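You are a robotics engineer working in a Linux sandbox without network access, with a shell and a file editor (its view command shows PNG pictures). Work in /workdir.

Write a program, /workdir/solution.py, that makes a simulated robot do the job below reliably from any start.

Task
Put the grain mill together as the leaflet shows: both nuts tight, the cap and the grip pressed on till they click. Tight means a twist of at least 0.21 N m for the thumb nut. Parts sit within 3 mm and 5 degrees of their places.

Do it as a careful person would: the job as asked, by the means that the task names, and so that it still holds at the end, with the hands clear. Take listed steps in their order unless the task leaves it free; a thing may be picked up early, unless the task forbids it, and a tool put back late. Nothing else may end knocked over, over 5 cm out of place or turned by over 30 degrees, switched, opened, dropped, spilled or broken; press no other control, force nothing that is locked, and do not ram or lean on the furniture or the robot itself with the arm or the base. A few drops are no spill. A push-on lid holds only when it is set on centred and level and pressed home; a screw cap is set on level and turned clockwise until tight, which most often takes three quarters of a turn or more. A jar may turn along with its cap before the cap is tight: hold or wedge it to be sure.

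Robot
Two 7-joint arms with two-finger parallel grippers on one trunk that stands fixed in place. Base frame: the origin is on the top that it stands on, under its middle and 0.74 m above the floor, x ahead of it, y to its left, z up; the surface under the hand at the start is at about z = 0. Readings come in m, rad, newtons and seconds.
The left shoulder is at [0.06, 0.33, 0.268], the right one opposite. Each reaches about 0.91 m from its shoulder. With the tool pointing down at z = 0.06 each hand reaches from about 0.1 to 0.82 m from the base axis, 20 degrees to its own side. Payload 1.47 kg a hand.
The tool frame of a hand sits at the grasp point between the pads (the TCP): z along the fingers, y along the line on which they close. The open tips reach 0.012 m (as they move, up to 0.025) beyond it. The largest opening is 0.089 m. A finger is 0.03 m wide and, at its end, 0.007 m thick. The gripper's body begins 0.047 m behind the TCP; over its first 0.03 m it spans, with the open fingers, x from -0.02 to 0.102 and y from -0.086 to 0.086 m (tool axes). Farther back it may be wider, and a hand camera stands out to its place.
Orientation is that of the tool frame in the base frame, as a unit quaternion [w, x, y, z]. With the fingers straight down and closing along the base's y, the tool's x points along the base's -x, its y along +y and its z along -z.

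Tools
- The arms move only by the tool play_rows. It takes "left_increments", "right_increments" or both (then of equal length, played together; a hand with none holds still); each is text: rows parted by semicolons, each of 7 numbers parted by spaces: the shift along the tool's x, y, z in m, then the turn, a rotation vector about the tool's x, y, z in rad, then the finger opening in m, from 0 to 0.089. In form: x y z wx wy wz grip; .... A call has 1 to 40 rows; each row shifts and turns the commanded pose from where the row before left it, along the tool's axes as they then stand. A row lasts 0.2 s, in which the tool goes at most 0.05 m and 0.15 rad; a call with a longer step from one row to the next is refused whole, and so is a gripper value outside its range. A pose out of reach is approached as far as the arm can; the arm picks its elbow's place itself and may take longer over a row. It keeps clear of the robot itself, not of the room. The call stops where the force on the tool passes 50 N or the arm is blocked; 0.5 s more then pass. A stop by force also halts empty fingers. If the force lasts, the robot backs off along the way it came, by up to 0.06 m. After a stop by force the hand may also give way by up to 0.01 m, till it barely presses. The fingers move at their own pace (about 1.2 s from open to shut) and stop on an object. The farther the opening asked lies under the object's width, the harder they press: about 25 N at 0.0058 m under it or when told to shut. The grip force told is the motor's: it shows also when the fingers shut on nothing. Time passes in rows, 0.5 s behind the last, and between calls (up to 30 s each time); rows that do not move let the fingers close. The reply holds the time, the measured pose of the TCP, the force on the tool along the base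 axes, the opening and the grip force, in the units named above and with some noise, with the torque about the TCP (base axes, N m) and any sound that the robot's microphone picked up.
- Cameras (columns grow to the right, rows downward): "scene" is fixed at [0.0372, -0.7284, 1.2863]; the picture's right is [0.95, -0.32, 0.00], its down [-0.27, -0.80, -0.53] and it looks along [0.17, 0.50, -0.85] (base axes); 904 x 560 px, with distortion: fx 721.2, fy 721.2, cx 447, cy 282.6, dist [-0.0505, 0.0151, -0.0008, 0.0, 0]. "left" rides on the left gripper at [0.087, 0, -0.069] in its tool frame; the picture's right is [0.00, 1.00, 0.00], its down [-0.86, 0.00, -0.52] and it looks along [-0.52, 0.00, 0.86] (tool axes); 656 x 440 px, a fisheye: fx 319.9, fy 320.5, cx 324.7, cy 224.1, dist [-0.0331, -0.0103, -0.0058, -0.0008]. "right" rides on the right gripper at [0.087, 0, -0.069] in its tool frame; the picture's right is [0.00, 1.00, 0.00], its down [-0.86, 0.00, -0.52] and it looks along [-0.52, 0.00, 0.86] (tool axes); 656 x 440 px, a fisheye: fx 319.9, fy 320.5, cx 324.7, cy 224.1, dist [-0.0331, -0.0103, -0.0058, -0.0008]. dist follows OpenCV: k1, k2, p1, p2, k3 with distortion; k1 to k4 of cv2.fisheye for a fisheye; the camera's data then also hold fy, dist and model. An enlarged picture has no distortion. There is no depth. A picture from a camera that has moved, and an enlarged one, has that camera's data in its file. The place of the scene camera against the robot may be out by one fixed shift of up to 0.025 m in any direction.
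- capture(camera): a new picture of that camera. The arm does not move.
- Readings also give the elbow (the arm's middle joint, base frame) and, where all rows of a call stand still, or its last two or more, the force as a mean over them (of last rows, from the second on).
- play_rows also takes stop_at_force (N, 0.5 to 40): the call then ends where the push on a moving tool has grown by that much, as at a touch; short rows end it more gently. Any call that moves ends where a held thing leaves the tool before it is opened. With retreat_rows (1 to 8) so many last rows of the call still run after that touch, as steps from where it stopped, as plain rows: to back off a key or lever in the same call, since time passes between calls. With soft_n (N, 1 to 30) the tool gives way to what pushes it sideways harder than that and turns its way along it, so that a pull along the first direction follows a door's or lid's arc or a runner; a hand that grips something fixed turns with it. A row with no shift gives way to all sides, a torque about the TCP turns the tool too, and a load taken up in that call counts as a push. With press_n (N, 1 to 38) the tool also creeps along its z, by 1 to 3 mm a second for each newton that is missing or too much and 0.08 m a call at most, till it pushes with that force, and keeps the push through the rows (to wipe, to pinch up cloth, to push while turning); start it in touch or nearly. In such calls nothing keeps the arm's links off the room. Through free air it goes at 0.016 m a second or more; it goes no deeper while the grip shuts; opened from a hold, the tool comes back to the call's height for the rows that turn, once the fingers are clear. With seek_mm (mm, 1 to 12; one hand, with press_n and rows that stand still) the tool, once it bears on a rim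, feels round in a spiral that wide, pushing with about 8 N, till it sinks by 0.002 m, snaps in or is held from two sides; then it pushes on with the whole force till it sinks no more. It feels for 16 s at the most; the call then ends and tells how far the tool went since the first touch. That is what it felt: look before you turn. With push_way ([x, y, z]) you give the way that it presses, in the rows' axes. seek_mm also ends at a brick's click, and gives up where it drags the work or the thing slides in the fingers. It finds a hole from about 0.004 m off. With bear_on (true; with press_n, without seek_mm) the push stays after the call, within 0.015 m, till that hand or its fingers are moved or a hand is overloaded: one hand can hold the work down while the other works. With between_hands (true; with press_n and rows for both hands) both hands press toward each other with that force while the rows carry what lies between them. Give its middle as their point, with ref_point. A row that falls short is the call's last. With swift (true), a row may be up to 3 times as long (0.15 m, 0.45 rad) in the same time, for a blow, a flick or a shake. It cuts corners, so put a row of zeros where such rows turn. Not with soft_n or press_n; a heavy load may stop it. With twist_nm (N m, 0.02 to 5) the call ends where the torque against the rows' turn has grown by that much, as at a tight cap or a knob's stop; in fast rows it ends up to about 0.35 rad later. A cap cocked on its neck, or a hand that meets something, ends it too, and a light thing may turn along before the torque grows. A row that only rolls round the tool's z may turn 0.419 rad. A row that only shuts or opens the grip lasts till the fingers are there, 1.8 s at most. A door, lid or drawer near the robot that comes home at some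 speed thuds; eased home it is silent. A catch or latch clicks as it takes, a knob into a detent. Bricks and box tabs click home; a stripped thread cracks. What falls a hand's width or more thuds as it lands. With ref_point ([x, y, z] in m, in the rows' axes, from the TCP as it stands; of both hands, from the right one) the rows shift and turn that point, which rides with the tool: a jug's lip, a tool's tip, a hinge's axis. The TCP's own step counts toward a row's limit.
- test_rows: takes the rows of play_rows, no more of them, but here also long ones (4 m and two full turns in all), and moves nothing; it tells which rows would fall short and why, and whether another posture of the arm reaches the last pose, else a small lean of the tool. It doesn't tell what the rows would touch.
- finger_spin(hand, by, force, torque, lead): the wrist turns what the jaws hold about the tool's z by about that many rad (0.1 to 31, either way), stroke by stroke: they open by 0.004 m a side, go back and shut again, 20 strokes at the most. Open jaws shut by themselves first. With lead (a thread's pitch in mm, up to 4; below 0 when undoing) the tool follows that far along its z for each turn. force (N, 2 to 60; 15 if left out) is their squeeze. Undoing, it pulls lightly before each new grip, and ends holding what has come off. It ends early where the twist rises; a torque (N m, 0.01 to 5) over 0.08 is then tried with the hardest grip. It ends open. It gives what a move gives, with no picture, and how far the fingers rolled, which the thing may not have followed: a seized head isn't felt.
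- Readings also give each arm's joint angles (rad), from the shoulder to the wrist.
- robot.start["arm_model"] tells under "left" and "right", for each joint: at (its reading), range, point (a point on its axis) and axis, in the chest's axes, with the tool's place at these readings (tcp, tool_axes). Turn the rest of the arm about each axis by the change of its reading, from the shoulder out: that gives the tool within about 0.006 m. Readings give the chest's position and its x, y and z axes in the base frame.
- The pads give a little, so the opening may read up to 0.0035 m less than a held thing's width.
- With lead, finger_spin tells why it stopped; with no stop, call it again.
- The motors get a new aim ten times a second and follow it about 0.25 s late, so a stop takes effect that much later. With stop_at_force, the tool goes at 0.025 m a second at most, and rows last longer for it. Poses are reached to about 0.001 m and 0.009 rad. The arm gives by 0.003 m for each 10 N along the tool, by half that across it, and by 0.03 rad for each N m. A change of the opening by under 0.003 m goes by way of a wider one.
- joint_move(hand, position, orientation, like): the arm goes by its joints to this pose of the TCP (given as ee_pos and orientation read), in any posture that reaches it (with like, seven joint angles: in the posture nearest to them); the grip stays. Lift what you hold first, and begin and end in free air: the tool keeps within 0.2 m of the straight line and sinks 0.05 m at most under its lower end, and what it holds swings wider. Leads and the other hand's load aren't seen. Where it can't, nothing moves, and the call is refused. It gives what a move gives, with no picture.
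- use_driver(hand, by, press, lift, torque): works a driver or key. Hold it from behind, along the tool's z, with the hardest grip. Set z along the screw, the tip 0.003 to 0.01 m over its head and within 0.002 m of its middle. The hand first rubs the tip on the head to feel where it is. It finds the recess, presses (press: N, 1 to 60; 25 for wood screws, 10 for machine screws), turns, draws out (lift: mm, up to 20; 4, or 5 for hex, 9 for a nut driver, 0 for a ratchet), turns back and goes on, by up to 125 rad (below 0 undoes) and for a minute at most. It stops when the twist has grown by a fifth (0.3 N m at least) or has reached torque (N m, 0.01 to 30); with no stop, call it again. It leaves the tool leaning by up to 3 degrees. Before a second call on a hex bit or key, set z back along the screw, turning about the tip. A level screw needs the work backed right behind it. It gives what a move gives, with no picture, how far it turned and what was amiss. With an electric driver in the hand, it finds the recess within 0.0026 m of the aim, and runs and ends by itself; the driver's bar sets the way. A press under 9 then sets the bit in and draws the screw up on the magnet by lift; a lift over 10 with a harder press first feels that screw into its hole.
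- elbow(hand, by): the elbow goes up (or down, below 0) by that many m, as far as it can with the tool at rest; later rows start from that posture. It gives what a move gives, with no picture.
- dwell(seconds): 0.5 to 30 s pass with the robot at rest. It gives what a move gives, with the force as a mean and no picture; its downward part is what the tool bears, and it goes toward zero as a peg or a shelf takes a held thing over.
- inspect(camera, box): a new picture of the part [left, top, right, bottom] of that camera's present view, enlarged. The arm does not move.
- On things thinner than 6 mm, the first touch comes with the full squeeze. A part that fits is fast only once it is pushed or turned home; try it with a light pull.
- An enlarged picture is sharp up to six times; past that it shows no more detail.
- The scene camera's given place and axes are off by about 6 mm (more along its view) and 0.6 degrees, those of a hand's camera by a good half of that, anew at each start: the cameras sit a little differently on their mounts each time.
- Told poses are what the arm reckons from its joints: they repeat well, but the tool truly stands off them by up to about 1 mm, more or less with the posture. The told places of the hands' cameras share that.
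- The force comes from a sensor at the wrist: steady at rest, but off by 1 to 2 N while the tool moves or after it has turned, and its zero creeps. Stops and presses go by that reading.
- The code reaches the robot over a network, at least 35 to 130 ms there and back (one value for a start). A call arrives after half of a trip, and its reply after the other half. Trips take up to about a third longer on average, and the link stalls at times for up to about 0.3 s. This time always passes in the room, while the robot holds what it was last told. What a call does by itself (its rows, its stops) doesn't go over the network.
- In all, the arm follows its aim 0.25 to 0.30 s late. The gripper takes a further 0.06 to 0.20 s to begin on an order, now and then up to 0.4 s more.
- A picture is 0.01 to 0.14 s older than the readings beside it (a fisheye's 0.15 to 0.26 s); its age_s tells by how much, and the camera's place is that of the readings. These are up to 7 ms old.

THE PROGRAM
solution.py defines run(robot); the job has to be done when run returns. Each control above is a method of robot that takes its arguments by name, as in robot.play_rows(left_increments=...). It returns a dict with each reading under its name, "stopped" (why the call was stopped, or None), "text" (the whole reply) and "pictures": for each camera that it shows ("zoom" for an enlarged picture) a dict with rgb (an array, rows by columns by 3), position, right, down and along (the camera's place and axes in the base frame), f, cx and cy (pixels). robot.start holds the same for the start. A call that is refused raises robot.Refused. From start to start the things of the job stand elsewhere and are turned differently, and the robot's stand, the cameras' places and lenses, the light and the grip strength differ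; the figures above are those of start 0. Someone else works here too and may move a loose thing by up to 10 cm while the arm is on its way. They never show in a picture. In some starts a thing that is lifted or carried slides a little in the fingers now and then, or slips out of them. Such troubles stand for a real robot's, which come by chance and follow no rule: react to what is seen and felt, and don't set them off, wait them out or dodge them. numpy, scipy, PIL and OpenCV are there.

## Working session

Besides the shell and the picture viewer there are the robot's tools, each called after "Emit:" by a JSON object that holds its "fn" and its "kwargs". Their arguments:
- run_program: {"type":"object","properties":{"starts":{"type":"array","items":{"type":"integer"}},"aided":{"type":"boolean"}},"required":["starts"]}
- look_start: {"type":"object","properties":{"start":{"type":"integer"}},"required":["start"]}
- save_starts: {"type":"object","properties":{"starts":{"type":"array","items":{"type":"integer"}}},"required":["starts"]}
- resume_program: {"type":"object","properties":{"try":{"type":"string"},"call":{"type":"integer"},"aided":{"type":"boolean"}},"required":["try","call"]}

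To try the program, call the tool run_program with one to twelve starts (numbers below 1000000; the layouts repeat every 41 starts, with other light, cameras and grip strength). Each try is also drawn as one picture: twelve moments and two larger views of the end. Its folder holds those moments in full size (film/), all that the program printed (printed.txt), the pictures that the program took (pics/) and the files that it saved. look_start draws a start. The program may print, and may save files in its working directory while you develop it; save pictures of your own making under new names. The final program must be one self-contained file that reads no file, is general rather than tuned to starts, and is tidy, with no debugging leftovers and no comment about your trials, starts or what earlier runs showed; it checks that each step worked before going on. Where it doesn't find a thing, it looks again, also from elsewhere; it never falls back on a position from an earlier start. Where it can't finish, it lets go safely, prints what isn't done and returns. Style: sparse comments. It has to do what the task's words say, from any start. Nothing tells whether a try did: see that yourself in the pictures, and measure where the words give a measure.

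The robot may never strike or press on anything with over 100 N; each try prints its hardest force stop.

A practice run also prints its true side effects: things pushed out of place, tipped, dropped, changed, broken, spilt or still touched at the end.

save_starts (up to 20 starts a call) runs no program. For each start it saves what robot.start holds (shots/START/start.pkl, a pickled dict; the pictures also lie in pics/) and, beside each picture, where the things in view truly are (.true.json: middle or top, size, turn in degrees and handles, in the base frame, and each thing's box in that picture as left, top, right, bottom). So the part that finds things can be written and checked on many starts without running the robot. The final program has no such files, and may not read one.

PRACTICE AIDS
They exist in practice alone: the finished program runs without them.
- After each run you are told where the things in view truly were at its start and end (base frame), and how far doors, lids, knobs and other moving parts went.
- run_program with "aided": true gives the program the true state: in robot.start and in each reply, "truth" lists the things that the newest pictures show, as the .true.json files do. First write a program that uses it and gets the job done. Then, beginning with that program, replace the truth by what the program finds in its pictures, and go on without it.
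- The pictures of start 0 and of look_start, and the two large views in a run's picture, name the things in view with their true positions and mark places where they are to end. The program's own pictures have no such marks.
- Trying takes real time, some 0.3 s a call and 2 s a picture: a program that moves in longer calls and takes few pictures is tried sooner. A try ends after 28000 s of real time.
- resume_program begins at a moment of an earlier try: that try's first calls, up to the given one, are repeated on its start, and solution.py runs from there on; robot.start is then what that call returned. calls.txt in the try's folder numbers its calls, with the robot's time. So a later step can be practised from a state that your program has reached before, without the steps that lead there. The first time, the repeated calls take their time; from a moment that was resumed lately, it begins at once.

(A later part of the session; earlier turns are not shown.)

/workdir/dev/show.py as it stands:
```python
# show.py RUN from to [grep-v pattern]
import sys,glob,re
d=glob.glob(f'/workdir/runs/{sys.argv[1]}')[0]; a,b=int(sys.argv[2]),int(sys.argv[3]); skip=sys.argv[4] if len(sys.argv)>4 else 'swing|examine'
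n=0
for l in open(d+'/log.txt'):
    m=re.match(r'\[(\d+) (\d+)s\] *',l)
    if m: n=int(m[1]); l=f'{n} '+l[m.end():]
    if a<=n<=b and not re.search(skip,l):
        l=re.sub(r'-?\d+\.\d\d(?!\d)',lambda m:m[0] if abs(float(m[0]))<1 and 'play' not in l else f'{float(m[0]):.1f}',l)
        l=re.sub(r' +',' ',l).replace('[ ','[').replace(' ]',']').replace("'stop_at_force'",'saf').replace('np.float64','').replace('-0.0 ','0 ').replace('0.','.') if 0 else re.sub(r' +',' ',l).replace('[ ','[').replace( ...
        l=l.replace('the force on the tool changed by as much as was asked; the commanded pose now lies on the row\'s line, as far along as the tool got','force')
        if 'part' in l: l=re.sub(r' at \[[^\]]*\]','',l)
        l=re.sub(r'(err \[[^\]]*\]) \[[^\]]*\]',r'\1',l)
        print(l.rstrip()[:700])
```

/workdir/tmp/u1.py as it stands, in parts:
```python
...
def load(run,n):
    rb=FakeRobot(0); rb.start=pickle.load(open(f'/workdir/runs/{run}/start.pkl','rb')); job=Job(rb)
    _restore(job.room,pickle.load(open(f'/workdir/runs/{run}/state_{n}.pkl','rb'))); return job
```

View /workdir/runs/024_start85/film.png

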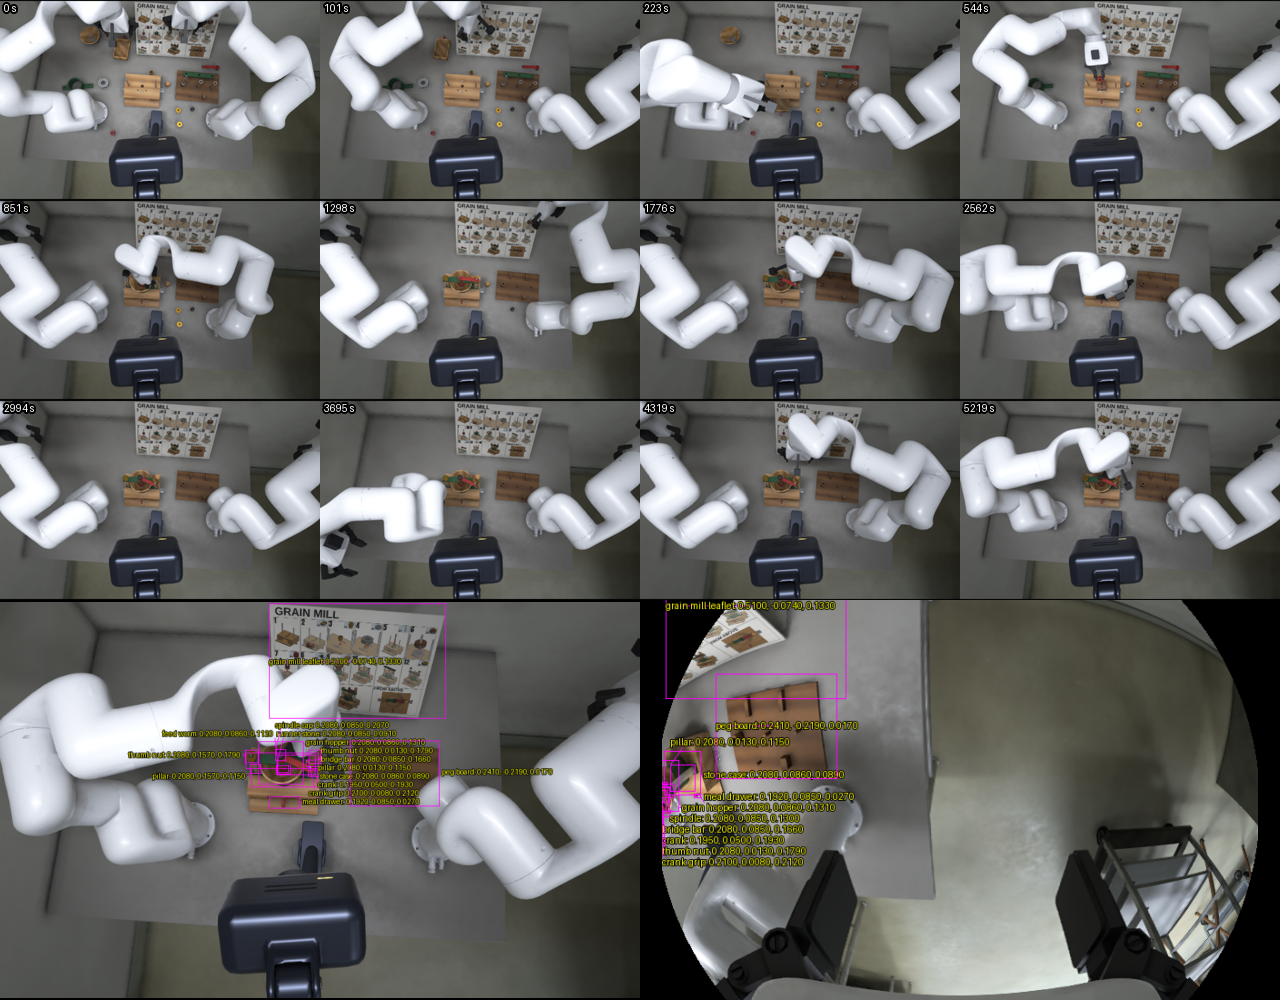

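```bash
cd /workdir && grep -n "===== " runs/024_start85/log.txt | head -40; python dev/show.py 024_start85 760 895 'swing|examine' | cut -c1-250
```

```text
81:[97 132s] ===== meal drawer
152:[155 240s] ===== bearing bush
191:[184 280s] ===== bed stone
219:[209 318s] ===== spindle
245:[234 357s] ===== runner stone
272:[260 403s] ===== feed worm
421:[384 604s] ===== feed worm
504:[410 642s] ===== feed worm
530:[435 682s] ===== stone case
554:[458 718s] ===== grain hopper
584:[485 775s] ===== pillar
608:[508 814s] ===== pillar
633:[532 854s] ===== bridge bar
661:[559 898s] ===== thumb nut
762:[656 1058s] ===== thumb nut
865:[755 1223s] ===== crank
898:[785 1278s] ===== spindle cap
960:[834 1376s] ===== crank grip
1041:[886 1479s] ===== crank grip
1207:[945 1590s] ===== crank grip
1323:[1031 1746s] ===== crank grip
1365:[1055 1783s] ===== crank grip
5040:[2535 5115s] ===== crank grip
5088:[2567 5172s] ===== crank grip
5130:[2591 5207s] ===== crank grip
760 judge crank 0.71 [-0.95 1.2 0.42] [-0.03 0. 0.15]
760 track crank (356.1 -331.4 3.4 h85.1 l14.0) TRUE off [1. -0. 0.] tilt 14
761 play right 7 {} True at [357.1 -313. 78.7] err [-0.7 -0.3 0.0] F [0. 0.5 -0.1] w 34.4
762 judge crank 0.77 [-0.32 0.85 -0.02] [-0. 0.02 -0.08]
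762 track crank (355.3 -331.6 3.5 h85.0 l14.0) TRUE off [-0. -0. 0.] tilt 14
763 play right 13 {saf: 6} True at [355.8 -324.5 34.8] err [-0.2 -0.7 -0.3] F [0.3 0. -0.1] w 34.4
764 play right 1 {} True at [355.5 -323.3 34.9] err [-0.5 0.5 -0.2] F [0.1 0. 0.] w 21.6
765 play right 13 {} True err [-0.5 -0.6 -0.4] F [0.2 -0.1 -0.5] w 21.6 part [405.2 149.8 263.4] [-21.2 0.9 173.7]
770 sight_load 0.72 [-0.55 -0.01 -0.13] [0.01 2.4 0.39] w 21.6
771 play right 2 {} True err [0.5 -0.2 0.6] F [0. -0.2 -0.5] w 21.6 part [0.2 0.6 237.6] [0.1 0.1 -0.0]
772 sight_mill 0.93 [-0.08 0.17 -0.43] [0.01 0.01 -0.1]
772 sight_fitted spindle 0.84 [0.5 0.02 50.7] [-0.12 -0.16 175.4]
773 sight_load 0.74 [-0.64 -0.08 -0.09] [0.01 2.5 0.33] w 21.6
774 . play_rows {saf: 5} stopped in row 31 (right hand): force
774 play right 31 {saf: 5} False err [0.6 0.9 4.9] F [-0.2 -0.2 0.8] w 21.6 part [-1.0 0.6 173.7] [0.0 0.2 -4.6]
775 sight_load 0.70 [-0.6 -0.17 -0.18] [-0.1 2.9 0.28] w 21.6
776 . play_rows {'press_n': 8, 'seek_mm': 3} the right tool went since the first touch: [-0.0016, 0.0005, -0.0009] | stopped in row 4 (right hand): it sank and bears again, or is held from two sides; the commanded pose is now the measured one
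776 play right 4 {'press_n': 8, 'seek_mm': 3} False err [-0.8 1.6 -1.4] F [0.2 -0.3 -0.1] w 21.6 part [-2.2 -0.7 172.4] [0.4 1.1 -4.4]
777 sight_load 0.69 [-0.47 -0.01 -0.92] [-0. 1.6 0.03] w 21.6
778 . play_rows {saf: 5} stopped in row 4 (right hand): force
778 play right 4 {saf: 5} False err [-0.5 0.2 5.] F [0. -0.2 0.5] w 21.6 part [-0.0 -0.5 173.4] [0.1 -0.3 -4.6]
779 play right 1 {saf: 4} True err [-0.1 -0.4 0.8] F [0.5 0.5 0.3] w 21.6 part [-0.3 -0.4 173.4] [0.1 -0.3 -0.2]
780 play right 1 {} True at [207.5 86.1 204.4] err [-0.1 -0.4 0.7] F [0.2 0.1 0.2] w 33.6
781 play right 5 {} True at [207.7 86.7 249.5] err [0.2 -1.1 0.8] F [0.2 0.1 0.1] w 33.6
783 play right 2 {} True at [207.6 86.1 289.4] err [0.1 -1.5 0.7] F [0.3 -0.2 0.] w 33.6
784 play right 1 {} True at [207.7 86.5 289.9] err [0.2 -0.5 1.2] F [0.5 -0.1 0.1] w 88.8
785 sight_fitted crank 0.43 [-0.52 -0.11 174.1] [0.37 1.4 -0.72]
785 ===== spindle cap
785 PLAN spindle cap None
785 PLAN spindle cap ('left', 22, 0, 0, 2, -160, 90)
791 judge spindle cap 0.46 [-1.1 -0.45 -0.03] [0. -0. 1.2]
791 judge spindle cap 0.37 [-0.01 -0.47 0.05] [-0.01 -0. -0.05]
791 judge spindle cap 0.72 [1.2 -0.25 -0.16] [0.01 0. 0.13]
791 judge spindle cap 0.72 [-0.87 1.2 -0.16] [0.01 -0. -0.34]
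791 judge spindle cap 0.45 [-0.75 0.14 0.02] [-0.01 -0. -0.]
791 judge spindle cap 0.39 [-0.56 -0.92 0.02] [0.01 -0. -0.32]
791 judge spindle cap 0.33 [0.37 -0.46 0.01] [0. 0. 0.04]
791 track spindle cap (111.3 -192.4 0.00 h-114.3 l0.0) TRUE off [1. 1. -1.] tilt 0
792 play left 4 {} True at [133. -145.1 161.2] err [0.2 0.0 -0.1] F [-0.4 -0.5 0.3] w 34.4
793 judge spindle cap 0.74 [0.63 -0.84 -0.31] [-0. 0.01 1.5]
793 track spindle cap (110.3 -192.6 0.00 h-112.9 l0.0) TRUE off [0. 0. -1.] tilt 0
794 play left 32 {saf: 6} True at [111.6 -188.2 28.7] err [-0.2 0.8 -1.0] F [-0.1 0.1 -0.3] w 34.4
795 play left 1 {} True at [111.9 -188.4 29.] err [0.1 0.6 -0.6] F [0.3 -0.2 0.3] w 21.6
796 play left 22 {} True err [-0.2 0.7 -0.6] F [-0.4 -0.2 -0.1] w 21.6 part [234.9 -75.4 259.9] [-0.1 0.1 -24.3]
800 sight_load 0.64 [-0.7 0.06 0.] [-0.01 0.32 0.06] w 21.6
801 play left 6 {} True err [-0.3 0.0 0.1] F [-0.4 0. -0.2] w 21.6 part [-359.8 273.1 73.1] [0.1 0.3 -9.8]
802 . play_rows {saf: 4} stopped in row 24 (left hand): force
802 play left 24 {saf: 4} False err [-0.0 0.1 2.5] F [0.2 -0.1 0.3] w 21.6 part [-345.4 270.8 -0.0] [0. 0.2 -9.8]
803 play left 1 {} True at [480.7 434.1 28.9] err [-0.0 0.1 -0.2] F [0.3 0. 0.] w 34.0
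804 play left 5 {} True at [483.3 449.7 71.1] err [-0.2 0.3 -0.2] F [0.2 0. -0.2] w 34.0
805 play left 2 {} True at [483.5 448.2 101.4] err [0.1 -0.3 -0.6] F [0.1 -0.1 -0.1] w 34.0
806 play left 8 {} True at [482.7 448.6 289.7] err [-0.7 0.1 -0.0] F [0. 0. -0.3] w 34.0
806 PLAN spindle cap ('left', 22, 0, 0, 2, -160, 90)
809 judge spindle cap 0.75 [-0.22 0.54 0.06] [0.01 -0.02 -8.9]
809 track spindle cap (480.4 429.0 0.06 h-153.9 l0.0) TRUE off [0. 1. -1.] tilt 0
810 play left 7 {} True at [480.3 429.4 71.8] err [-0.1 0.4 0.2] F [0.8 0.7 -0.1] w 34.0
811 judge spindle cap 0.70 [0.31 -0.24 -0.61] [0. 0.03 3.7]
811 track spindle cap (480.0 429.1 0.00 h-150.2 l0.0) TRUE off [0. 1. -1.] tilt 0
812 play left 12 {saf: 6} True at [480.3 429.1 26.1] err [0.3 -0. -0.5] F [0.1 0.2 0.] w 34.0
813 play left 1 {} True at [480.3 429.1 26.1] err [0.3 -0. -0.5] F [0.1 0.1 0.] w 21.6
814 play left 13 {} True err [0.1 -0.9 -0.6] F [-0.1 0. -0.4] w 21.6 part [-344.2 270.9 259.9] [-0. -0.2 -69.7]
819 sight_load 0.66 [-0.8 -0.02 0.99] [-0.01 0.66 0.] w 21.6
820 play left 2 {} True err [0.2 -0.2 -0.1] F [0.3 0.4 0.3] w 21.6 part [0.3 0.2 236.9] [0.3 -0.0 -179.9]
821 sight_mill 0.82 [0.11 0.01 0.09] [-0. -0. 0.06]
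821 sight_fitted spindle 0.58 [0.5 0.02 50.6] [-0.05 -0.04 175.4]
822 sight_load 0.71 [-1.6 -0.05 1.2] [0.02 2.4 -0.] w 21.6
823 . play_rows {saf: 5} stopped in row 20 (left hand): force
823 play left 20 {saf: 5} False err [0.7 -0.4 4.3] F [0. 0. 1.4] w 21.6 part [0.9 0.7 201.4] [-0.3 0.1 179.8]
824 play left 1 {} True at [208.5 83.6 227.3] err [0.4 0.7 -0.2] F [-0.1 -0.1 -0.1] w 33.6
825 play left 5 {} True at [208. 81.9 271.9] err [-0.1 0.9 -0.5] F [0.1 0.2 0.3] w 33.6
826 play left 1 {} True at [208.1 81.8 272.2] err [-0.0 0.8 -0.2] F [0.1 0.1 0.1] w 0.0
827 . play_rows {saf: 4} stopped in row 12 (left hand): force
827 play left 16 {saf: 4} False at [208.2 84.9 241.5] err [0.1 0.3 7.8] F [-0.3 -0.2 1.2] w 0.0
828 . play_rows {'press_n': 14} heard: snap
828 play left 6 {'press_n': 14} True at [209.2 83.6 240.2] err [1.1 -1.0 -1.4] F [-1.5 1. 14.5] w 0.0
829 play left 4 {} True at [207.4 82.5 264.6] err [-0.7 1.5 -7.8] F [-0.4 0.1 -0.1] w 0.0
830 play left 1 {} True at [207.5 82.5 264.6] err [0.1 0. 0.] F [-0.3 0.1 -0.3] w 88.8
832 play left 2 {} True at [207.3 82.6 305.4] err [-0.1 0.1 0.8] F [-0.1 0. 0.1] w 88.8
833 play left 1 {} True at [207.2 82.6 305.] err [-0.2 0.1 0.4] F [-0.3 0. -0.1] w 88.8
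834 sight_fitted spindle cap 0.75 [0.56 0.16 199.9] [-2.0 0.89 180.0]
834 ===== crank grip
834 PLAN crank grip None
834 PLAN crank grip ('left', 28, 0, 0, 0, -160, 119)
837 judge crank grip 0.63 [1.3 -0.36 -0.04] [-0.01 -0.03 2.2]
837 judge crank grip 0.64 [0.66 2.0 -0.03] [-0.01 -0.03 -1.4]
837 judge crank grip 0.65 [-1.1 0.26 -0.04] [-0.01 -0.03 -0.86]
837 judge crank grip 0.63 [-0.44 -2.1 -0.04] [-0.01 -0.03 1.2]
837 judge crank grip 0.25 [0.13 -0.76 -0.] [0. -0.01 -0.66]
837 judge crank grip 0.34 [-0.1 -0.99 0.06] [0.01 0.01 4.2]
837 judge crank grip 0.29 [0.12 1.2 -0.02] [-0.02 -0. -0.13]
837 track crank grip (238.4 -48.6 0.02 h103.6 l0.1) TRUE off [0. 0. -0.] tilt 0
838 play left 7 {} True at [243.2 -67.7 84.] err [0.3 -0.3 -0.3] F [-0.1 -0.2 -0.5] w 40.3
839 judge crank grip 0.72 [-0.66 0.05 -0.02] [-0. -0. -4.8]
839 track crank grip (238.5 -49.2 0.02 h98.8 l0.1) TRUE off [0. -0. -0.] tilt 0
840 play left 13 {saf: 6} True at [239.2 -53.1 41.8] err [0.1 -0.0 -0.3] F [0.2 -0.1 -0.2] w 40.3
841 play left 1 {} True at [239.2 -53.1 41.9] err [0.1 -0.0 -0.2] F [0. -0.2 0.2] w 28.3
842 play left 13 {} True err [0.3 0.4 0.3] F [-0.1 0. -0.5] w 28.3 part [149.3 34.2 262.1] [-0.3 0.1 -165.6]
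846 sight_load 0.85 [-0.07 -0.05 0.75] [-0.06 -0.29 0.23] w 27.9
847 play left 6 {} True err [0.2 0.1 -0.2] F [-1.3 -0.3 -0.1] w 27.9 part [-359.0 274.8 73.1] [0.1 -0.4 -10.3]
848 . play_rows {saf: 4} stopped in row 22 (left hand): force
848 play left 22 {saf: 4} False err [-0.3 0.0 2.4] F [0.2 -0.1 0.5] w 27.9 part [-344.5 271.8 1.1] [0.1 0.2 -9.9]
849 play left 1 {} True at [480.4 433.5 42.] err [-0.4 -0.1 -0.1] F [0.1 -0.1 0.1] w 40.7
850 play left 5 {} True at [483.3 448.3 84.7] err [-0.1 -0.2 0.2] F [0. -0.1 0.] w 40.7
851 play left 2 {} True at [483.2 448.6 114.6] err [-0.1 0.2 0.3] F [0. -0.1 0.2] w 40.7
852 play left 8 {} True at [482.8 448.3 301.4] err [-0.5 -0.1 -0.7] F [-0.2 -0.4 -0.1] w 40.3
852 PLAN crank grip ('left', 28, 0, 0, 0, -160, 119)
855 judge crank grip 0.67 [-0.01 -0.21 -0.22] [0.01 -0.05 5.8]
855 judge crank grip 0.43 [0.03 0.31 0.05] [0.01 -0.01 -1.9]
855 judge crank grip 0.68 [0.86 2.1 -0.22] [0.01 -0.05 -7.4]
855 judge crank grip 0.68 [-1.6 1.7 -0.23] [0.01 -0.05 -7.7]
855 judge crank grip 0.32 [-0.2 0.07 0.] [-0. -0.01 0.03]
855 judge crank grip 0.35 [-0.64 -1.8 -0.01] [0.01 0. 0.7]
855 judge crank grip 0.34 [0.18 -1.7 -0.06] [-0.01 -0.02 6.3]
855 track crank grip (479.9 429.7 0.01 h-167.4 l0.1) TRUE off [-0. -0. -0.] tilt 0
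856 play left 7 {} True at [479.6 429.5 87.6] err [-0.4 -0.2 0.2] F [0.5 0.1 0.2] w 40.7
857 judge crank grip 0.62 [-0.41 -0.38 -0.01] [0.01 0.01 0.04]
857 judge crank grip 0.62 [2.0 0.38 -0.02] [0.01 0. -0.92]
857 judge crank grip 0.62 [0.14 2.1 -0.02] [-0. 0. -0.95]
857 judge crank grip 0.62 [-2.2 1.3 0.] [0.01 0.01 0.33]
857 judge crank grip 0.62 [-2.8 -1.1 0.04] [0. 0.01 -0.3]
857 judge crank grip 0.61 [-0.88 -2.8 0.01] [0. 0.02 -0.08]
857 judge crank grip 0.62 [1.4 -2.1 -0.] [0.01 0.01 1.2]
857 track crank grip (480.2 430.1 0.01 h-167.0 l0.0) TRUE off [0. 0. -0.] tilt 0
858 play left 13 {saf: 6} True at [480. 429.5 42.9] err [-0.2 -0.7 0.5] F [-0.1 -0.1 -0.3] w 40.7
859 play left 1 {} True at [479.9 429.5 42.9] err [-0.3 -0.7 0.5] F [-0.1 -0.1 -0.2] w 28.3
860 play left 13 {} True err [-1.2 -0.9 0.1] F [-0.1 0.2 0.] w 28.3 part [-343.6 270.5 261.8] [-0.2 -0.1 -70.3]
865 sight_load 0.64 [0.35 -0.08 0.56] [-0.18 0.13 -0.] w 28.3
866 play left 2 {} True err [-0.7 0.3 -0.1] F [0.2 0.1 0.4] w 28.3 part [74.9 -1.6 243.9] [0.3 -0.2 -150.6]
867 sight_mill 0.67 [0.11 0.24 0.48] [-0. 0. -0.01]
867 sight_fitted crank 0.32 [0. -0. 172.] [-0. 0. -0.72]
868 sight_load 0.69 [0.56 -0.06 0.66] [-0.23 -0.1 0.] w 28.3
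869 . play_rows {saf: 5} stopped in row 14 (left hand): force
869 play left 19 {saf: 5} False err [0.5 -0.5 18.6] F [0. -0.5 0.8] w 28.3 part [75.6 -0.6 214.0] [-0.0 -0.3 -150.5]
870 sight_load 0.68 [0.76 -0.06 0.52] [-0.26 -0.91 0.] w 28.3
871 . play_rows {'press_n': 8, 'seek_mm': 3} the left tool went since the first touch: [0.0005, 0.0041, -0.0181] | stopped in row 4 (left hand): it sank and bears again, or is held from two sides; the commanded pose is now the measured one
871 play left 4 {'press_n': 8, 'seek_mm': 3} False err [1.3 3.4 -18.5] F [0. 0. 1.7] w 27.9 part [71.7 -0.5 195.7] [-0.7 -1.6 -150.6]
872 sight_load 0.30 [0.76 -0.06 0.52] [-0.26 -0.91 0.] w 27.9
873 play left 1 {saf: 5} True err [0.2 -0.4 1.1] F [0.7 1.4 3.9] w 27.9 part [75.4 -0.7 195.9] [0.0 0.0 -150.6]
874 . play_rows {} heard: thud
874 play left 1 {} True at [207.4 10.1 236.7] err [0.4 -0.5 0.4] F [0. 0.2 1.5] w 40.3
875 play left 5 {} True at [206.5 11.6 280.7] err [0.0 0.5 -0.6] F [0. 0.1 -0.1] w 40.3
876 play left 1 {} True at [206.5 11.6 280.7] err [0.0 0.5 -0.6] F [0. 0. -0.1] w 0.0
877 play left 12 {saf: 4} True at [207.7 9.9 265.7] err [0.3 -0.1 -0.7] F [-0.2 -0.3 0.1] w 0.0
878 play left 6 {'press_n': 14} True at [207.6 9.5 231.] err [0.2 -0.5 -35.4] F [-0.2 0.1 0.2] w 0.0
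879 play left 6 {'press_n': 22} True at [207.7 8.9 212.4] err [0.1 -0.6 -18.6] F [-3.4 5.6 16.6] w 0.0
880 play left 6 {'press_n': 32} True at [207.7 8.8 212.4] err [0. -0.1 0.] F [-6.8 13.1 32.5] w 0.0
881 play left 7 {} True at [207.1 12.3 265.9] err [0.6 1.2 -15.4] F [-0.1 0.2 0.] w 0.0
882 play left 1 {} True at [207.1 12.4 266.] err [0. 0.1 0.1] F [-0.2 0.1 0.] w 88.8
882 TROUBLE crank grip Trouble('it does not click') ['click_on']
883 play left 1 {} True at [207.1 12.4 266.] err [0. 0.1 0.1] F [-0.1 0.1 0.1] w 88.8
884 play left 1 {} True at [205.7 11.1 281.9] err [-0.8 -0.0 0.6] F [0.1 -0.2 0.1] w 88.8
885 play left 2 {} True at [207. 9.7 329.4] err [-0.3 -0.3 -0.2] F [-0.1 0.1 0.3] w 88.8
886 play left 1 {} True at [207. 9.5 329.5] err [-0.3 -0.5 -0.1] F [-0.1 -0.1 0.1] w 88.8
886 ===== crank grip
892 judge crank grip 0.10 [-0.05 0.27 -0.04] [-0. 0.02 -1.2]
892 judge crank grip 0.11 [-0.11 -0.31 0.04] [0.01 0.01 0.15]
892 judge crank grip 0.09 [0.18 0.32 -0.03] [0.02 -0. -0.05]
892 judge crank grip 0.08 [0.45 -0.37 -0.01] [-0.01 0. 0.16]
892 judge crank grip 0.08 [-0.44 -0.81 0.01] [-0.02 0.02 1.5]
892 judge crank grip 0.07 [-0.7 -0.57 0.01] [0.01 0.01 0.77]
892 judge crank grip 0.09 [0.33 -0.55 0.06] [-0.02 0. 0.53]
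893 play right 1 {} True at [207.3 9.3 283.6] err [-0.1 -0.7 -0.4] F [0.1 0.3 0.3] w 39.7
894 judge crank grip 0.07 [-0.93 -0.4 0.04] [-0.02 0. -0.06]
894 judge crank grip 0.08 [0.26 -0.86 0.04] [-0.01 -0. 0.4]
894 judge crank grip 0.08 [0.36 -0.36 -0.05] [0.01 -0.01 0.66]
894 judge crank grip 0.08 [-0.48 -0.54 -0.01] [-0.01 -0.01 -0.28]
894 judge crank grip 0.06 [-0.34 -0.9 -0.01] [-0. 0. 2.1]
894 judge crank grip 0.06 [-1.2 -0.63 -0.05] [-0. -0. 0.38]
894 judge crank grip 0.07 [-0.61 0.01 -0.02] [0. 0.01 -0.36]
894 TROUBLE crank grip Lost('it is no longer where it was') ['take', 'track']
895 play right 1 {} True at [207.3 9.3 283.7] err [-0.1 -0.7 -0.3] F [0.1 0. 0.3] w 51.7
```

```bash
cd /workdir && cat dev/see.py dev/env.py; cat > tmp/v1.py <<'E'
import pickle,sys
f=open(f'/workdir/runs/{sys.argv[1]}/views.pkl','rb')
a,b=int(sys.argv[2]),int(sys.argv[3])
while True:
    try: v=pickle.load(f)
    except EOFError: break
    if v['n']>b: break
    if v['n']>=a:
        print(v['n'],[(t['name'],[round(1000*c) for c in t['centre']],t.get('turn',t.get('yaw')),t.get('tilt')) for t in v['truth'] if t['name'] in sys.argv[4:] and 'centre' in t])
E
python tmp/v1.py 024_start85 765 900 crank 'crank grip' spindle
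```

```text
# see.py RUN size cols n1 n2 ... : recorded views with the model (state at the next picture) drawn in
exec(open('/workdir/dev/env.py').read())
os.system("rm -f /workdir/tmp/a.png"); ims=[]; size,cols=int(sys.argv[1]),int(sys.argv[2])
for a in sys.argv[3:]:
    if '_' in a: r=Rec(a); continue
    plain=a.endswith('p'); v=r.view(min(r.v,key=lambda n:abs(n+0.1-int(a.rstrip('p'))))); room=r.room
    items=[] if plain else [*v.load,*[(t.shape,t.pose,room.obstacles(t)) for t in (room.mill,*room.parts) if t.pose is not None and t is not v.arm.load]]
    ims.append(draw(v,*items))
sheet_of(ims,cols,size)
import glob, pickle, sys, os, json
for _f in sorted(glob.glob('/workdir/src/*.py')): exec(compile(open(_f).read(),_f,'exec'))
np.set_printoptions(precision=2,suppress=True,linewidth=200)
sys.path.insert(0,'/workdir/tmp'); from tr import truth
class FakeRobot:
    class Refused(Exception): pass
    def __init__(s,n): s.start=pickle.load(open(f'/workdir/shots/{n}/start.pkl','rb'))
exec(open('/workdir/dev/hooks.py').read())
class Rec:
    """A recorded run: rec.view(n) restores the room's state at picture n."""
    def __init__(s,d):
        s.d=d=glob.glob(f'/workdir/runs/{d}')[0]; s.v={}
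        f=open(d+'/views.pkl','rb')
        while True:
            try: r=pickle.load(f); s.v[r['n']]=r
            except Exception: break
        rb=FakeRobot(0); rb.start=pickle.load(open(d+'/start.pkl','rb')); s.room=Room(rb); s.eyes=Eyes(s.room)
    def view(s,n):
        r=s.v[n]; _restore(s.room,r['state']); a=s.room.arms[r['side']=='right']
        v=View(dict(r['lens'],rgb=cv2.imdecode(np.frombuffer(r['png'],np.uint8),1)[:,:,::-1]),a); v.n=n; return v
def draw(v,*items,label=''):
    im=v.lens['rgb'][:,:,::-1].copy()
    for (shape,pose,*b),c in zip(items,itertools.cycle([(0,255,0),(255,0,255),(255,255,0)])):
        for p in v.pixels(apply(pose,v.edges(shape,pose,*b)[0])): cv2.circle(im,tuple((p*16).astype(int).tolist()),20,c,-1,cv2.LINE_AA,4)
    cv2.putText(im,f'{v.n} {label}',(4,22),0,0.8,(0,255,255),2); return im
def sheet_of(ims,cols=4,size=400,out='/workdir/tmp/a.png'):
    ims=[cv2.resize(i,None,fx=size/max(i.shape),fy=size/max(i.shape),interpolation=cv2.INTER_AREA) for i in ims]
    H=max(i.shape[0] for i in ims); ims=[np.pad(i,((0,H-i.shape[0]),(0,size-i.shape[1]),(0,0))) for i in ims]
    while len(ims)%cols: ims.append(ims[0]*0)
    cv2.imwrite(out,np.vstack([np.hstack(ims[i:i+cols]) for i in range(0,len(ims),cols)]))
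def true_job(s):
    rb=FakeRobot(s); job=Job(rb); room=job.room; job.eyes.find_mill(); T=truth(s); room.mill.pose=shift(2,1)@room.mill.pose
    for a in room.arms: a.base=room.mill.pose
    br=[t for t in T if t['name']=='bridge bar'][0]
    job.eyes.settle(room.rack,shift(br['centre'][0]*1000,br['centre'][1]*1000)@turn(z=br['yaw'])@shift(0,-60))
    for t in T:
        p=[p for p in room.parts if p.name==t['name'] and p.pose is None]
        if p:
            p=p[0]; P=turn(z=t['yaw'])@turn(y=t['tilt']); c=np.multiply(t['centre'],1000)-apply(P,p.shape.middle); p.pose=shift(*c[:2],-apply(P,p.shape.hull)[:,2].min())@P
    return job
def top(room,label='',extra=()):
    im=np.full((600,800,3),235,np.uint8); px=lambda P:np.c_[400-P[:,1]*0.62,520-P[:,0]*0.62].round().astype(np.int32)
    items=[(s,p,'',(150,150,150)) for s,p in room.fixtures]+[(t.shape,t.pose,t.name.split()[-1] if 'stone' not in t.name[-5:] else t.name.split()[0],(200,120,40)) for t in (room.mill,room.rack,*room.parts) if t.pose is not None]+[(s,p,'',(0,0,255)) for s,p in extra]
    for s,p,n,c in items:
        for f in s.facets: cv2.polylines(im,[px(apply(p,f))],True,c,1)
    for s,p,n,c in items: cv2.putText(im,n,tuple(px(p[None,:3,3])[0].tolist()),0,0.6,(0,0,0),2)
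    cv2.putText(im,label,(5,30),0,1,(0,0,200),2); return im
768 [('spindle', [208, 85, 130], 175.0, 0), ('crank', [208, 47, 302], -90.0, 0), ('crank grip', [238, -49, 25], 121.0, 0)]
769 [('spindle', [208, 85, 130], 175.0, 0), ('crank', [208, 47, 302], -90.0, 0), ('crank grip', [238, -49, 25], 121.0, 0)]
770 [('spindle', [208, 85, 130], 175.0, 0), ('crank', [208, 47, 302], -90.0, 0), ('crank grip', [238, -49, 25], 121.0, 0)]
772 [('spindle', [208, 85, 130], 175.0, 0), ('crank', [209, 47, 258], -90.0, 2), ('crank grip', [238, -49, 25], 121.0, 0)]
773 [('spindle', [208, 85, 130], 175.0, 0), ('crank', [209, 47, 258], -90.0, 2), ('crank grip', [238, -49, 25], 121.0, 0)]
775 [('spindle', [208, 85, 130], 175.0, 1), ('crank', [206, 49, 195], -95.0, 2), ('crank grip', [238, -49, 25], 121.0, 0)]
777 [('spindle', [208, 85, 130], 176.0, 0), ('crank', [205, 48, 194], -94.0, 0), ('crank grip', [238, -49, 25], 121.0, 0)]
782 [('spindle', [208, 85, 130], 176.0, 0), ('crank', [206, 47, 193], -93.0, 2), ('crank grip', [238, -49, 25], 121.0, 0)]
785 [('spindle', [208, 85, 130], 176.0, 0), ('crank', [206, 47, 193], -93.0, 2), ('crank grip', [238, -49, 25], 121.0, 0)]
791 [('spindle', [208, 85, 130], 176.0, 0), ('crank', [206, 47, 193], -93.0, 2), ('crank grip', [238, -49, 25], 121.0, 0)]
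793 [('spindle', [208, 85, 130], 176.0, 0), ('crank', [206, 47, 193], -93.0, 2), ('crank grip', [238, -49, 25], 121.0, 0)]
800 [('spindle', [208, 85, 130], 176.0, 0), ('crank', [206, 47, 193], -93.0, 2), ('crank grip', [238, -49, 25], 121.0, 0)]
809 [('spindle', [208, 85, 130], 176.0, 0), ('crank', [206, 47, 193], -93.0, 2), ('crank grip', [238, -49, 25], 121.0, 0)]
811 [('spindle', [208, 85, 130], 176.0, 0), ('crank', [206, 47, 193], -93.0, 2), ('crank grip', [238, -49, 25], 121.0, 0)]
817 [('spindle', [208, 85, 130], 176.0, 0), ('crank', [206, 47, 193], -93.0, 2), ('crank grip', [238, -49, 25], 121.0, 0)]
818 [('spindle', [208, 85, 130], 176.0, 0), ('crank', [206, 47, 193], -93.0, 2), ('crank grip', [238, -49, 25], 121.0, 0)]
819 [('spindle', [208, 85, 130], 176.0, 0), ('crank', [206, 47, 193], -93.0, 2), ('crank grip', [238, -49, 25], 121.0, 0)]
821 [('spindle', [208, 85, 130], 176.0, 0), ('crank', [206, 47, 193], -93.0, 2), ('crank grip', [238, -49, 25], 121.0, 0)]
822 [('spindle', [208, 85, 130], 176.0, 0), ('crank', [206, 47, 193], -93.0, 2), ('crank grip', [238, -49, 25], 121.0, 0)]
831 [('spindle', [208, 85, 130], 176.0, 0), ('crank', [205, 47, 193], -94.0, 2), ('crank grip', [238, -49, 25], 121.0, 0)]
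834 [('spindle', [208, 85, 130], 176.0, 0), ('crank', [205, 47, 193], -94.0, 2), ('crank grip', [238, -49, 25], 121.0, 0)]
837 [('spindle', [208, 85, 130], 176.0, 0), ('crank', [205, 47, 193], -94.0, 2), ('crank grip', [238, -49, 25], 121.0, 0)]
839 [('spindle', [208, 85, 130], 176.0, 0), ('crank', [205, 47, 193], -94.0, 2), ('crank grip', [238, -49, 25], 121.0, 0)]
846 [('spindle', [208, 85, 130], 176.0, 0), ('crank', [205, 47, 193], -94.0, 2), ('crank grip', [482, 444, 285], -78.0, 0)]
855 [('spindle', [208, 85, 130], 176.0, 0), ('crank', [205, 47, 193], -94.0, 2), ('crank grip', [480, 430, 25], -77.0, 0)]
857 [('spindle', [208, 85, 130], 176.0, 0), ('crank', [205, 47, 193], -94.0, 2), ('crank grip', [480, 430, 25], -77.0, 0)]
863 [('spindle', [208, 85, 130], 176.0, 0), ('crank', [205, 47, 193], -94.0, 2), ('crank grip', [207, 10, 311], -151.0, 0)]
864 [('spindle', [208, 85, 130], 176.0, 0), ('crank', [205, 47, 193], -94.0, 2), ('crank grip', [207, 10, 311], -151.0, 0)]
865 [('spindle', [208, 85, 130], 176.0, 0), ('crank', [205, 47, 193], -94.0, 2), ('crank grip', [207, 10, 311], -151.0, 0)]
867 [('spindle', [208, 85, 130], 176.0, 0), ('crank', [205, 47, 193], -94.0, 2), ('crank grip', [206, 11, 267], -151.0, 0)]
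868 [('spindle', [208, 85, 130], 176.0, 0), ('crank', [205, 47, 193], -94.0, 2), ('crank grip', [206, 10, 267], -151.0, 0)]
870 [('spindle', [208, 85, 130], 176.0, 1), ('crank', [205, 47, 193], -94.0, 3), ('crank grip', [207, 10, 237], -151.0, 1)]
872 [('spindle', [208, 85, 130], 164.0, 1), ('crank', [198, 47, 192], -106.0, 3), ('crank grip', [206, 15, 222], -151.0, 16)]
892 [('spindle', [208, 85, 130], 162.0, 0), ('crank', [194, 50, 193], -111.0, 1), ('crank grip', [396, -105, 13], -22.0, 84)]
894 [('spindle', [208, 85, 130], 162.0, 0), ('crank', [194, 50, 193], -111.0, 1), ('crank grip', [396, -105, 13], -22.0, 84)]
899 [('spindle', [208, 85, 130], 162.0, 0), ('crank', [194, 50, 193], -111.0, 1), ('crank grip', [396, -105, 13], -22.0, 84)]
```

```bash
cd /workdir && python dev/show.py 024_start90 150 262 'swing|examine|judge|triang' | cut -c1-230; python tmp/v1.py 024_start90 150 262 'bearing bush' | uniq -f1
```

```text
150 . play_rows {} head pan, tilt: [0.171, 1.037]
150 play right 6 {} True at [248.4 34.2 275.2] err [0.3 -0.4 0.2] F [0.1 -0.4 -0.5] w 0.0
151 . play_rows {} head pan, tilt: [0.171, 1.037]
151 play right 1 {} True at [248.7 34.6 274.2] err [0.6 0.0 -0.8] F [-0.1 0. 0.1] w 89.0
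152 sight_fitted meal drawer 0.61 [0.01 -2.7 7.7] [0.41 0.07 0.76]
152 ===== bearing bush
152 PLAN bearing bush ('left', 22, 0, 1, 8, 120, 165)
153 . joint_move {'hand': 'right'} head pan, tilt: [0.171, 1.037]
154 . joint_move {'hand': 'right'} head pan, tilt: [0.171, 1.037]
155 . joint_move {'hand': 'left'} head pan, tilt: [0.171, 1.037]
156 . joint_move {'hand': 'left'} head pan, tilt: [0.171, 1.037]
158 track bearing bush (270.2 -120.5 0.07 h120.8 l0.0) TRUE off [-1. -0. -0.] tilt 0
159 . play_rows {} head pan, tilt: [0.171, 1.037]
159 play left 7 {} True at [270.1 -120.9 83.8] err [-0.1 -0.5 0.7] F [1.1 0.4 0.6] w 34.6
160 TROUBLE bearing bush Lost('it is no longer where it was') ['fetch', 'pick', 'take', 'track']
161 . play_rows {} head pan, tilt: [0.171, 1.037]
161 play left 1 {} True at [270.1 -120.9 83.7] err [-0.1 -0.5 0.6] F [1.4 0.6 0.6] w 46.4
162 . play_rows {} head pan, tilt: [0.171, 1.037]
162 play left 9 {} True at [269.7 -121.9 298.2] err [-0.3 0.2 0.1] F [1.3 0.4 0.1] w 46.1
163 . play_rows {} head pan, tilt: [0.171, 1.037]
163 play left 1 {} True at [269.5 -121.9 298.8] err [-0.5 0.2 0.7] F [1.3 0.5 0.7] w 88.3
164 . joint_move {'hand': 'left'} head pan, tilt: [0.171, 1.037]
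165 LOSE bearing bush
166 track spindle (407.6 -170.7 10.6 h-90.4 l0.2) TRUE off [-0. -1. 0.] tilt 0
167 track feed worm (120.3 -18.0 0.00 h-1.7 l0.0) TRUE off [0. 1. -0.] tilt 0
168 track thumb nut (340.0 -96.4 0.73 h4.5 l0.0) TRUE off [-0. -0. -0.] tilt 0
169 track spindle cap (212.5 -165.2 0.27 h-7.7 l0.0) TRUE off [0. -0. -0.] tilt 0
170 . joint_move {'hand': 'left'} head pan, tilt: [0.171, 1.037]
172 identify bearing bush 0.84 (197.1 -79.9 0.00 h0.4 l0.0)
173 identify bearing bush 0.83 (197.1 -79.9 0.03 h-0.5 l0.0)
174 identify bearing bush 0.85 (197.0 -79.9 -0.00 h-1.6 l0.0)
175 identify bearing bush 0.84 (197.0 -79.9 0.00 h-3.4 l0.0)
176 identify bearing bush 0.03 (292.8 -115.7 7.5 h-173.6 l76.0)
177 identify bearing bush 0.16 (357.7 29.7 72.7 h-13.1 l90.0)
178 identify bearing bush 0.39 (353.3 -76.1 10.7 h-115.8 l90.0)
179 identify bearing bush 0.14 (348.9 23.4 72.7 h173.3 l90.0)
180 identify bearing bush 0.14 (346.0 32.1 72.8 h-13.0 l90.0)
181 identify bearing bush 0.18 (357.7 29.7 72.7 h-13.0 l90.0)
182 identify bearing bush 0.12 (350.7 33.7 72.7 h0.9 l90.0)
183 identify bearing bush 0.14 (369.4 43.7 69.5 h-118.4 l76.0)
184 identify bearing bush 0.33 (357.7 -80.2 10.8 h37.7 l90.0)
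185 . joint_move {'hand': 'left'} head pan, tilt: [0.171, 1.037]
187 . joint_move {'hand': 'left'} head pan, tilt: [0.171, 1.037]
189 . joint_move {'hand': 'left'} head pan, tilt: [0.171, 1.037]
190 . joint_move {'hand': 'left'} head pan, tilt: [0.171, 1.037]
191 . joint_move {'hand': 'right'} head pan, tilt: [0.171, 1.037]
192 . joint_move {'hand': 'right'} head pan, tilt: [0.171, 1.037]
193 VERIFY bearing bush 0.91 (197.0 -80.3 0.19 h-2.4 l0.0) TRUE off [-0. -0. -0.] tilt 0
193 ===== bearing bush
193 PLAN bearing bush ('left', 22, 0, 0, 8, 103, 165)
194 . joint_move {'hand': 'right'} head pan, tilt: [0.171, 1.037]
195 . joint_move {'hand': 'right'} head pan, tilt: [0.171, 1.037]
196 . joint_move {'hand': 'left'} head pan, tilt: [0.171, 1.037]
197 . joint_move {'hand': 'left'} head pan, tilt: [0.171, 1.037]
199 track bearing bush (197.1 -80.4 0.17 h106.1 l0.0) TRUE off [0. -0. -0.] tilt 0
200 . play_rows {} head pan, tilt: [0.171, 1.037]
200 play left 7 {} True at [197.5 -80.5 83.5] err [0.4 -0.1 0.2] F [0.9 0.6 0.7] w 34.6
201 track bearing bush (196.9 -79.9 0.06 h107.2 l0.0) TRUE off [-0. 0. -0.] tilt 0
202 . play_rows {saf: 6} head pan, tilt: [0.171, 1.037]
202 play left 12 {saf: 6} True at [197.4 -79.5 38.] err [0.5 0.4 -0.1] F [0.4 -0.2 0.] w 33.9
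203 . play_rows {} head pan, tilt: [0.171, 1.037]
203 play left 1 {} True at [197.4 -79.5 38.] err [0.5 0.4 -0.1] F [0.2 -0.2 0.] w 21.1
204 . play_rows {} head pan, tilt: [0.171, 1.037] | heard: thud
204 LOSE bearing bush
204 TROUBLE bearing bush Lost('it slipped out of the fingers') ['fetch', 'pick', 'move', 'play', 'arrive']
205 . play_rows {} head pan, tilt: [0.171, 1.037]
205 play left 1 {} True at [196.6 -80.5 298.7] err [-0.4 -0.2 0.6] F [0.2 -0.3 -0.4] w 22.4
206 . play_rows {} head pan, tilt: [0.171, 1.037]
206 play left 1 {} True at [196.6 -80.5 298.6] err [-0.4 -0.2 0.5] F [0.2 -0.1 -0.4] w 88.3
207 . joint_move {'hand': 'left'} head pan, tilt: [0.171, 1.037]
208 track feed worm (120.0 -18.6 0.01 h-1.6 l0.0) TRUE off [0. 0. -0.] tilt 0
209 track thumb nut (339.2 -96.3 0.88 h-2.2 l0.0) TRUE off [-1. -0. -0.] tilt 0
210 track spindle cap (212.1 -165.4 0.48 h-0.9 l0.0) TRUE off [0. -0. -0.] tilt 0
211 . joint_move {'hand': 'left'} head pan, tilt: [0.171, 1.037]
213 identify bearing bush 0.78 (202.3 -109.3 10.7 h100.6 l90.0)
214 identify bearing bush 0.78 (202.3 -109.3 10.7 h100.7 l90.0)
215 identify bearing bush 0.77 (202.4 -109.3 10.7 h100.0 l90.0)
216 identify bearing bush 0.79 (202.4 -109.3 10.7 h101.2 l90.0)
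217 identify bearing bush 0.05 (216.3 -98.5 7.5 h127.4 l76.0)
218 identify bearing bush 0.15 (350.4 22.1 84.9 h180.0 l180.0)
219 identify bearing bush 0.11 (367.2 42.5 69.5 h-135.1 l76.0)
220 identify bearing bush 0.15 (330.4 32.5 69.5 h-0.1 l76.0)
221 identify bearing bush 0.11 (329.4 28.1 69.6 h9.5 l76.0)
222 . joint_move {'hand': 'left'} head pan, tilt: [0.171, 1.037]
224 . joint_move {'hand': 'left'} head pan, tilt: [0.171, 1.037]
226 . joint_move {'hand': 'left'} head pan, tilt: [0.171, 1.037]
227 . joint_move {'hand': 'left'} head pan, tilt: [0.171, 1.037]
228 . joint_move {'hand': 'right'} head pan, tilt: [0.171, 1.037]
229 VERIFY bearing bush 0.76 (202.2 -109.3 10.7 h-79.6 l90.0) TRUE off [-1. 0. -0.] tilt 90
229 ===== bearing bush
229 PLAN bearing bush None
230 . joint_move {'hand': 'right'} head pan, tilt: [0.171, 1.037]
232 track bearing bush (202.2 -110.1 10.8 h-79.3 l90.0) TRUE off [-1. -0. -0.] tilt 90
233 . play_rows {} head pan, tilt: [0.171, 1.037]
233 play right 7 {} True at [200.6 -101.4 72.3] err [0.1 0.0 0.1] F [0.5 -1.6 0.] w 33.3
234 track bearing bush (202.9 -109.9 11.1 h-79.1 l90.0) TRUE off [0. -0. 0.] tilt 90
235 . play_rows {saf: 6} head pan, tilt: [0.171, 1.037]
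235 play right 13 {saf: 6} True at [204.8 -116.3 30.5] err [0.7 0.0 0.2] F [-0.2 0.1 -0.1] w 33.3
236 . play_rows {} head pan, tilt: [0.171, 1.037]
236 play right 1 {} True at [204.8 -116.3 30.4] err [0.7 0.0 0.1] F [-0.2 0.1 -0.1] w 21.1
237 . play_rows {} head pan, tilt: [0.171, 1.037]
237 play right 13 {} True err [-0.3 -0.3 -0.4] F [0.2 0.4 -0.5] w 21.1 part [129.7 -158.6 270.3] [-8.2 89.5 8.3]
238 . joint_move {'hand': 'right'} head pan, tilt: [0.171, 1.037]
240 sight_load 0.92 [0.66 0.18 0.11] [-0.03 -0.26 -0.1] w 21.1
241 . play_rows {} head pan, tilt: [0.171, 1.037] | heard: thud | stopped in row 6 (right hand): the held thing left the tool; the commanded pose is now the measured one
241 LOSE bearing bush
241 TROUBLE bearing bush Lost('it slipped out of the fingers') ['fetch', 'make_room', 'move_aside', 'set_down', 'move', 'play', 'arrive']
242 . play_rows {} head pan, tilt: [0.171, 1.037]
242 play right 1 {} True at [210.5 72.5 119.8] err [-0.2 0.7 1.1] F [-0.5 1.1 0.3] w 22.1
243 . play_rows {} head pan, tilt: [0.171, 1.037] | heard: thud, thud
243 play right 7 {} True at [210.7 71.8 290.9] err [0. -0.0 1.] F [-0.5 0.8 -0.2] w 22.1
244 . play_rows {} head pan, tilt: [0.171, 1.037]
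244 play right 1 {} True at [210.7 72. 291.] err [0. 0.2 1.1] F [-0.4 1. 0.1] w 89.0
245 . joint_move {'hand': 'right'} head pan, tilt: [0.171, 1.037]
246 track bed stone (80.1 150.9 0.54 h78.3 l0.1) TRUE off [-1. -0. 1.] tilt 0
247 track feed worm (119.1 -19.4 0.02 h-1.6 l0.0) TRUE off [-1. -0. -0.] tilt 0
248 . joint_move {'hand': 'right'} head pan, tilt: [0.171, 1.037]
250 identify bearing bush 0.27 (327.1 -43.8 69.6 h-93.8 l76.0)
251 identify bearing bush 0.27 (316.2 -46.9 69.5 h-56.0 l76.0)
252 identify bearing bush 0.18 (342.7 139.4 7.5 h-1.4 l76.0)
253 identify bearing bush 0.06 (197.8 -131.6 11.1 h-6.1 l90.0)
254 identify bearing bush 0.18 (355.8 150.8 10.7 h91.9 l90.0)
255 identify bearing bush 0.15 (343.4 137.7 7.5 h3.5 l76.0)
256 identify bearing bush 0.09 (344.4 41.7 72.8 h-179.8 l90.0)
257 identify bearing bush 0.12 (357.0 37.8 69.5 h-0.7 l76.0)
258 . joint_move {'hand': 'right'} head pan, tilt: [0.171, 1.037]
259 . joint_move {'hand': 'right'} head pan, tilt: [0.171, 1.037]
260 . joint_move {'hand': 'left'} head pan, tilt: [0.171, 1.037]
261 . joint_move {'hand': 'left'} head pan, tilt: [0.171, 1.037]
152 [('bearing bush', [271, -120, 12], 32.0, 0)]
160 [('bearing bush', [197, -80, 12], 32.0, 0)]
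208 [('bearing bush', [205, -121, 11], 11.0, 90)]
240 [('bearing bush', [208, 68, 270], -29.0, 90)]
246 [('bearing bush', [-298, 34, -729], 156.0, 90)]
```

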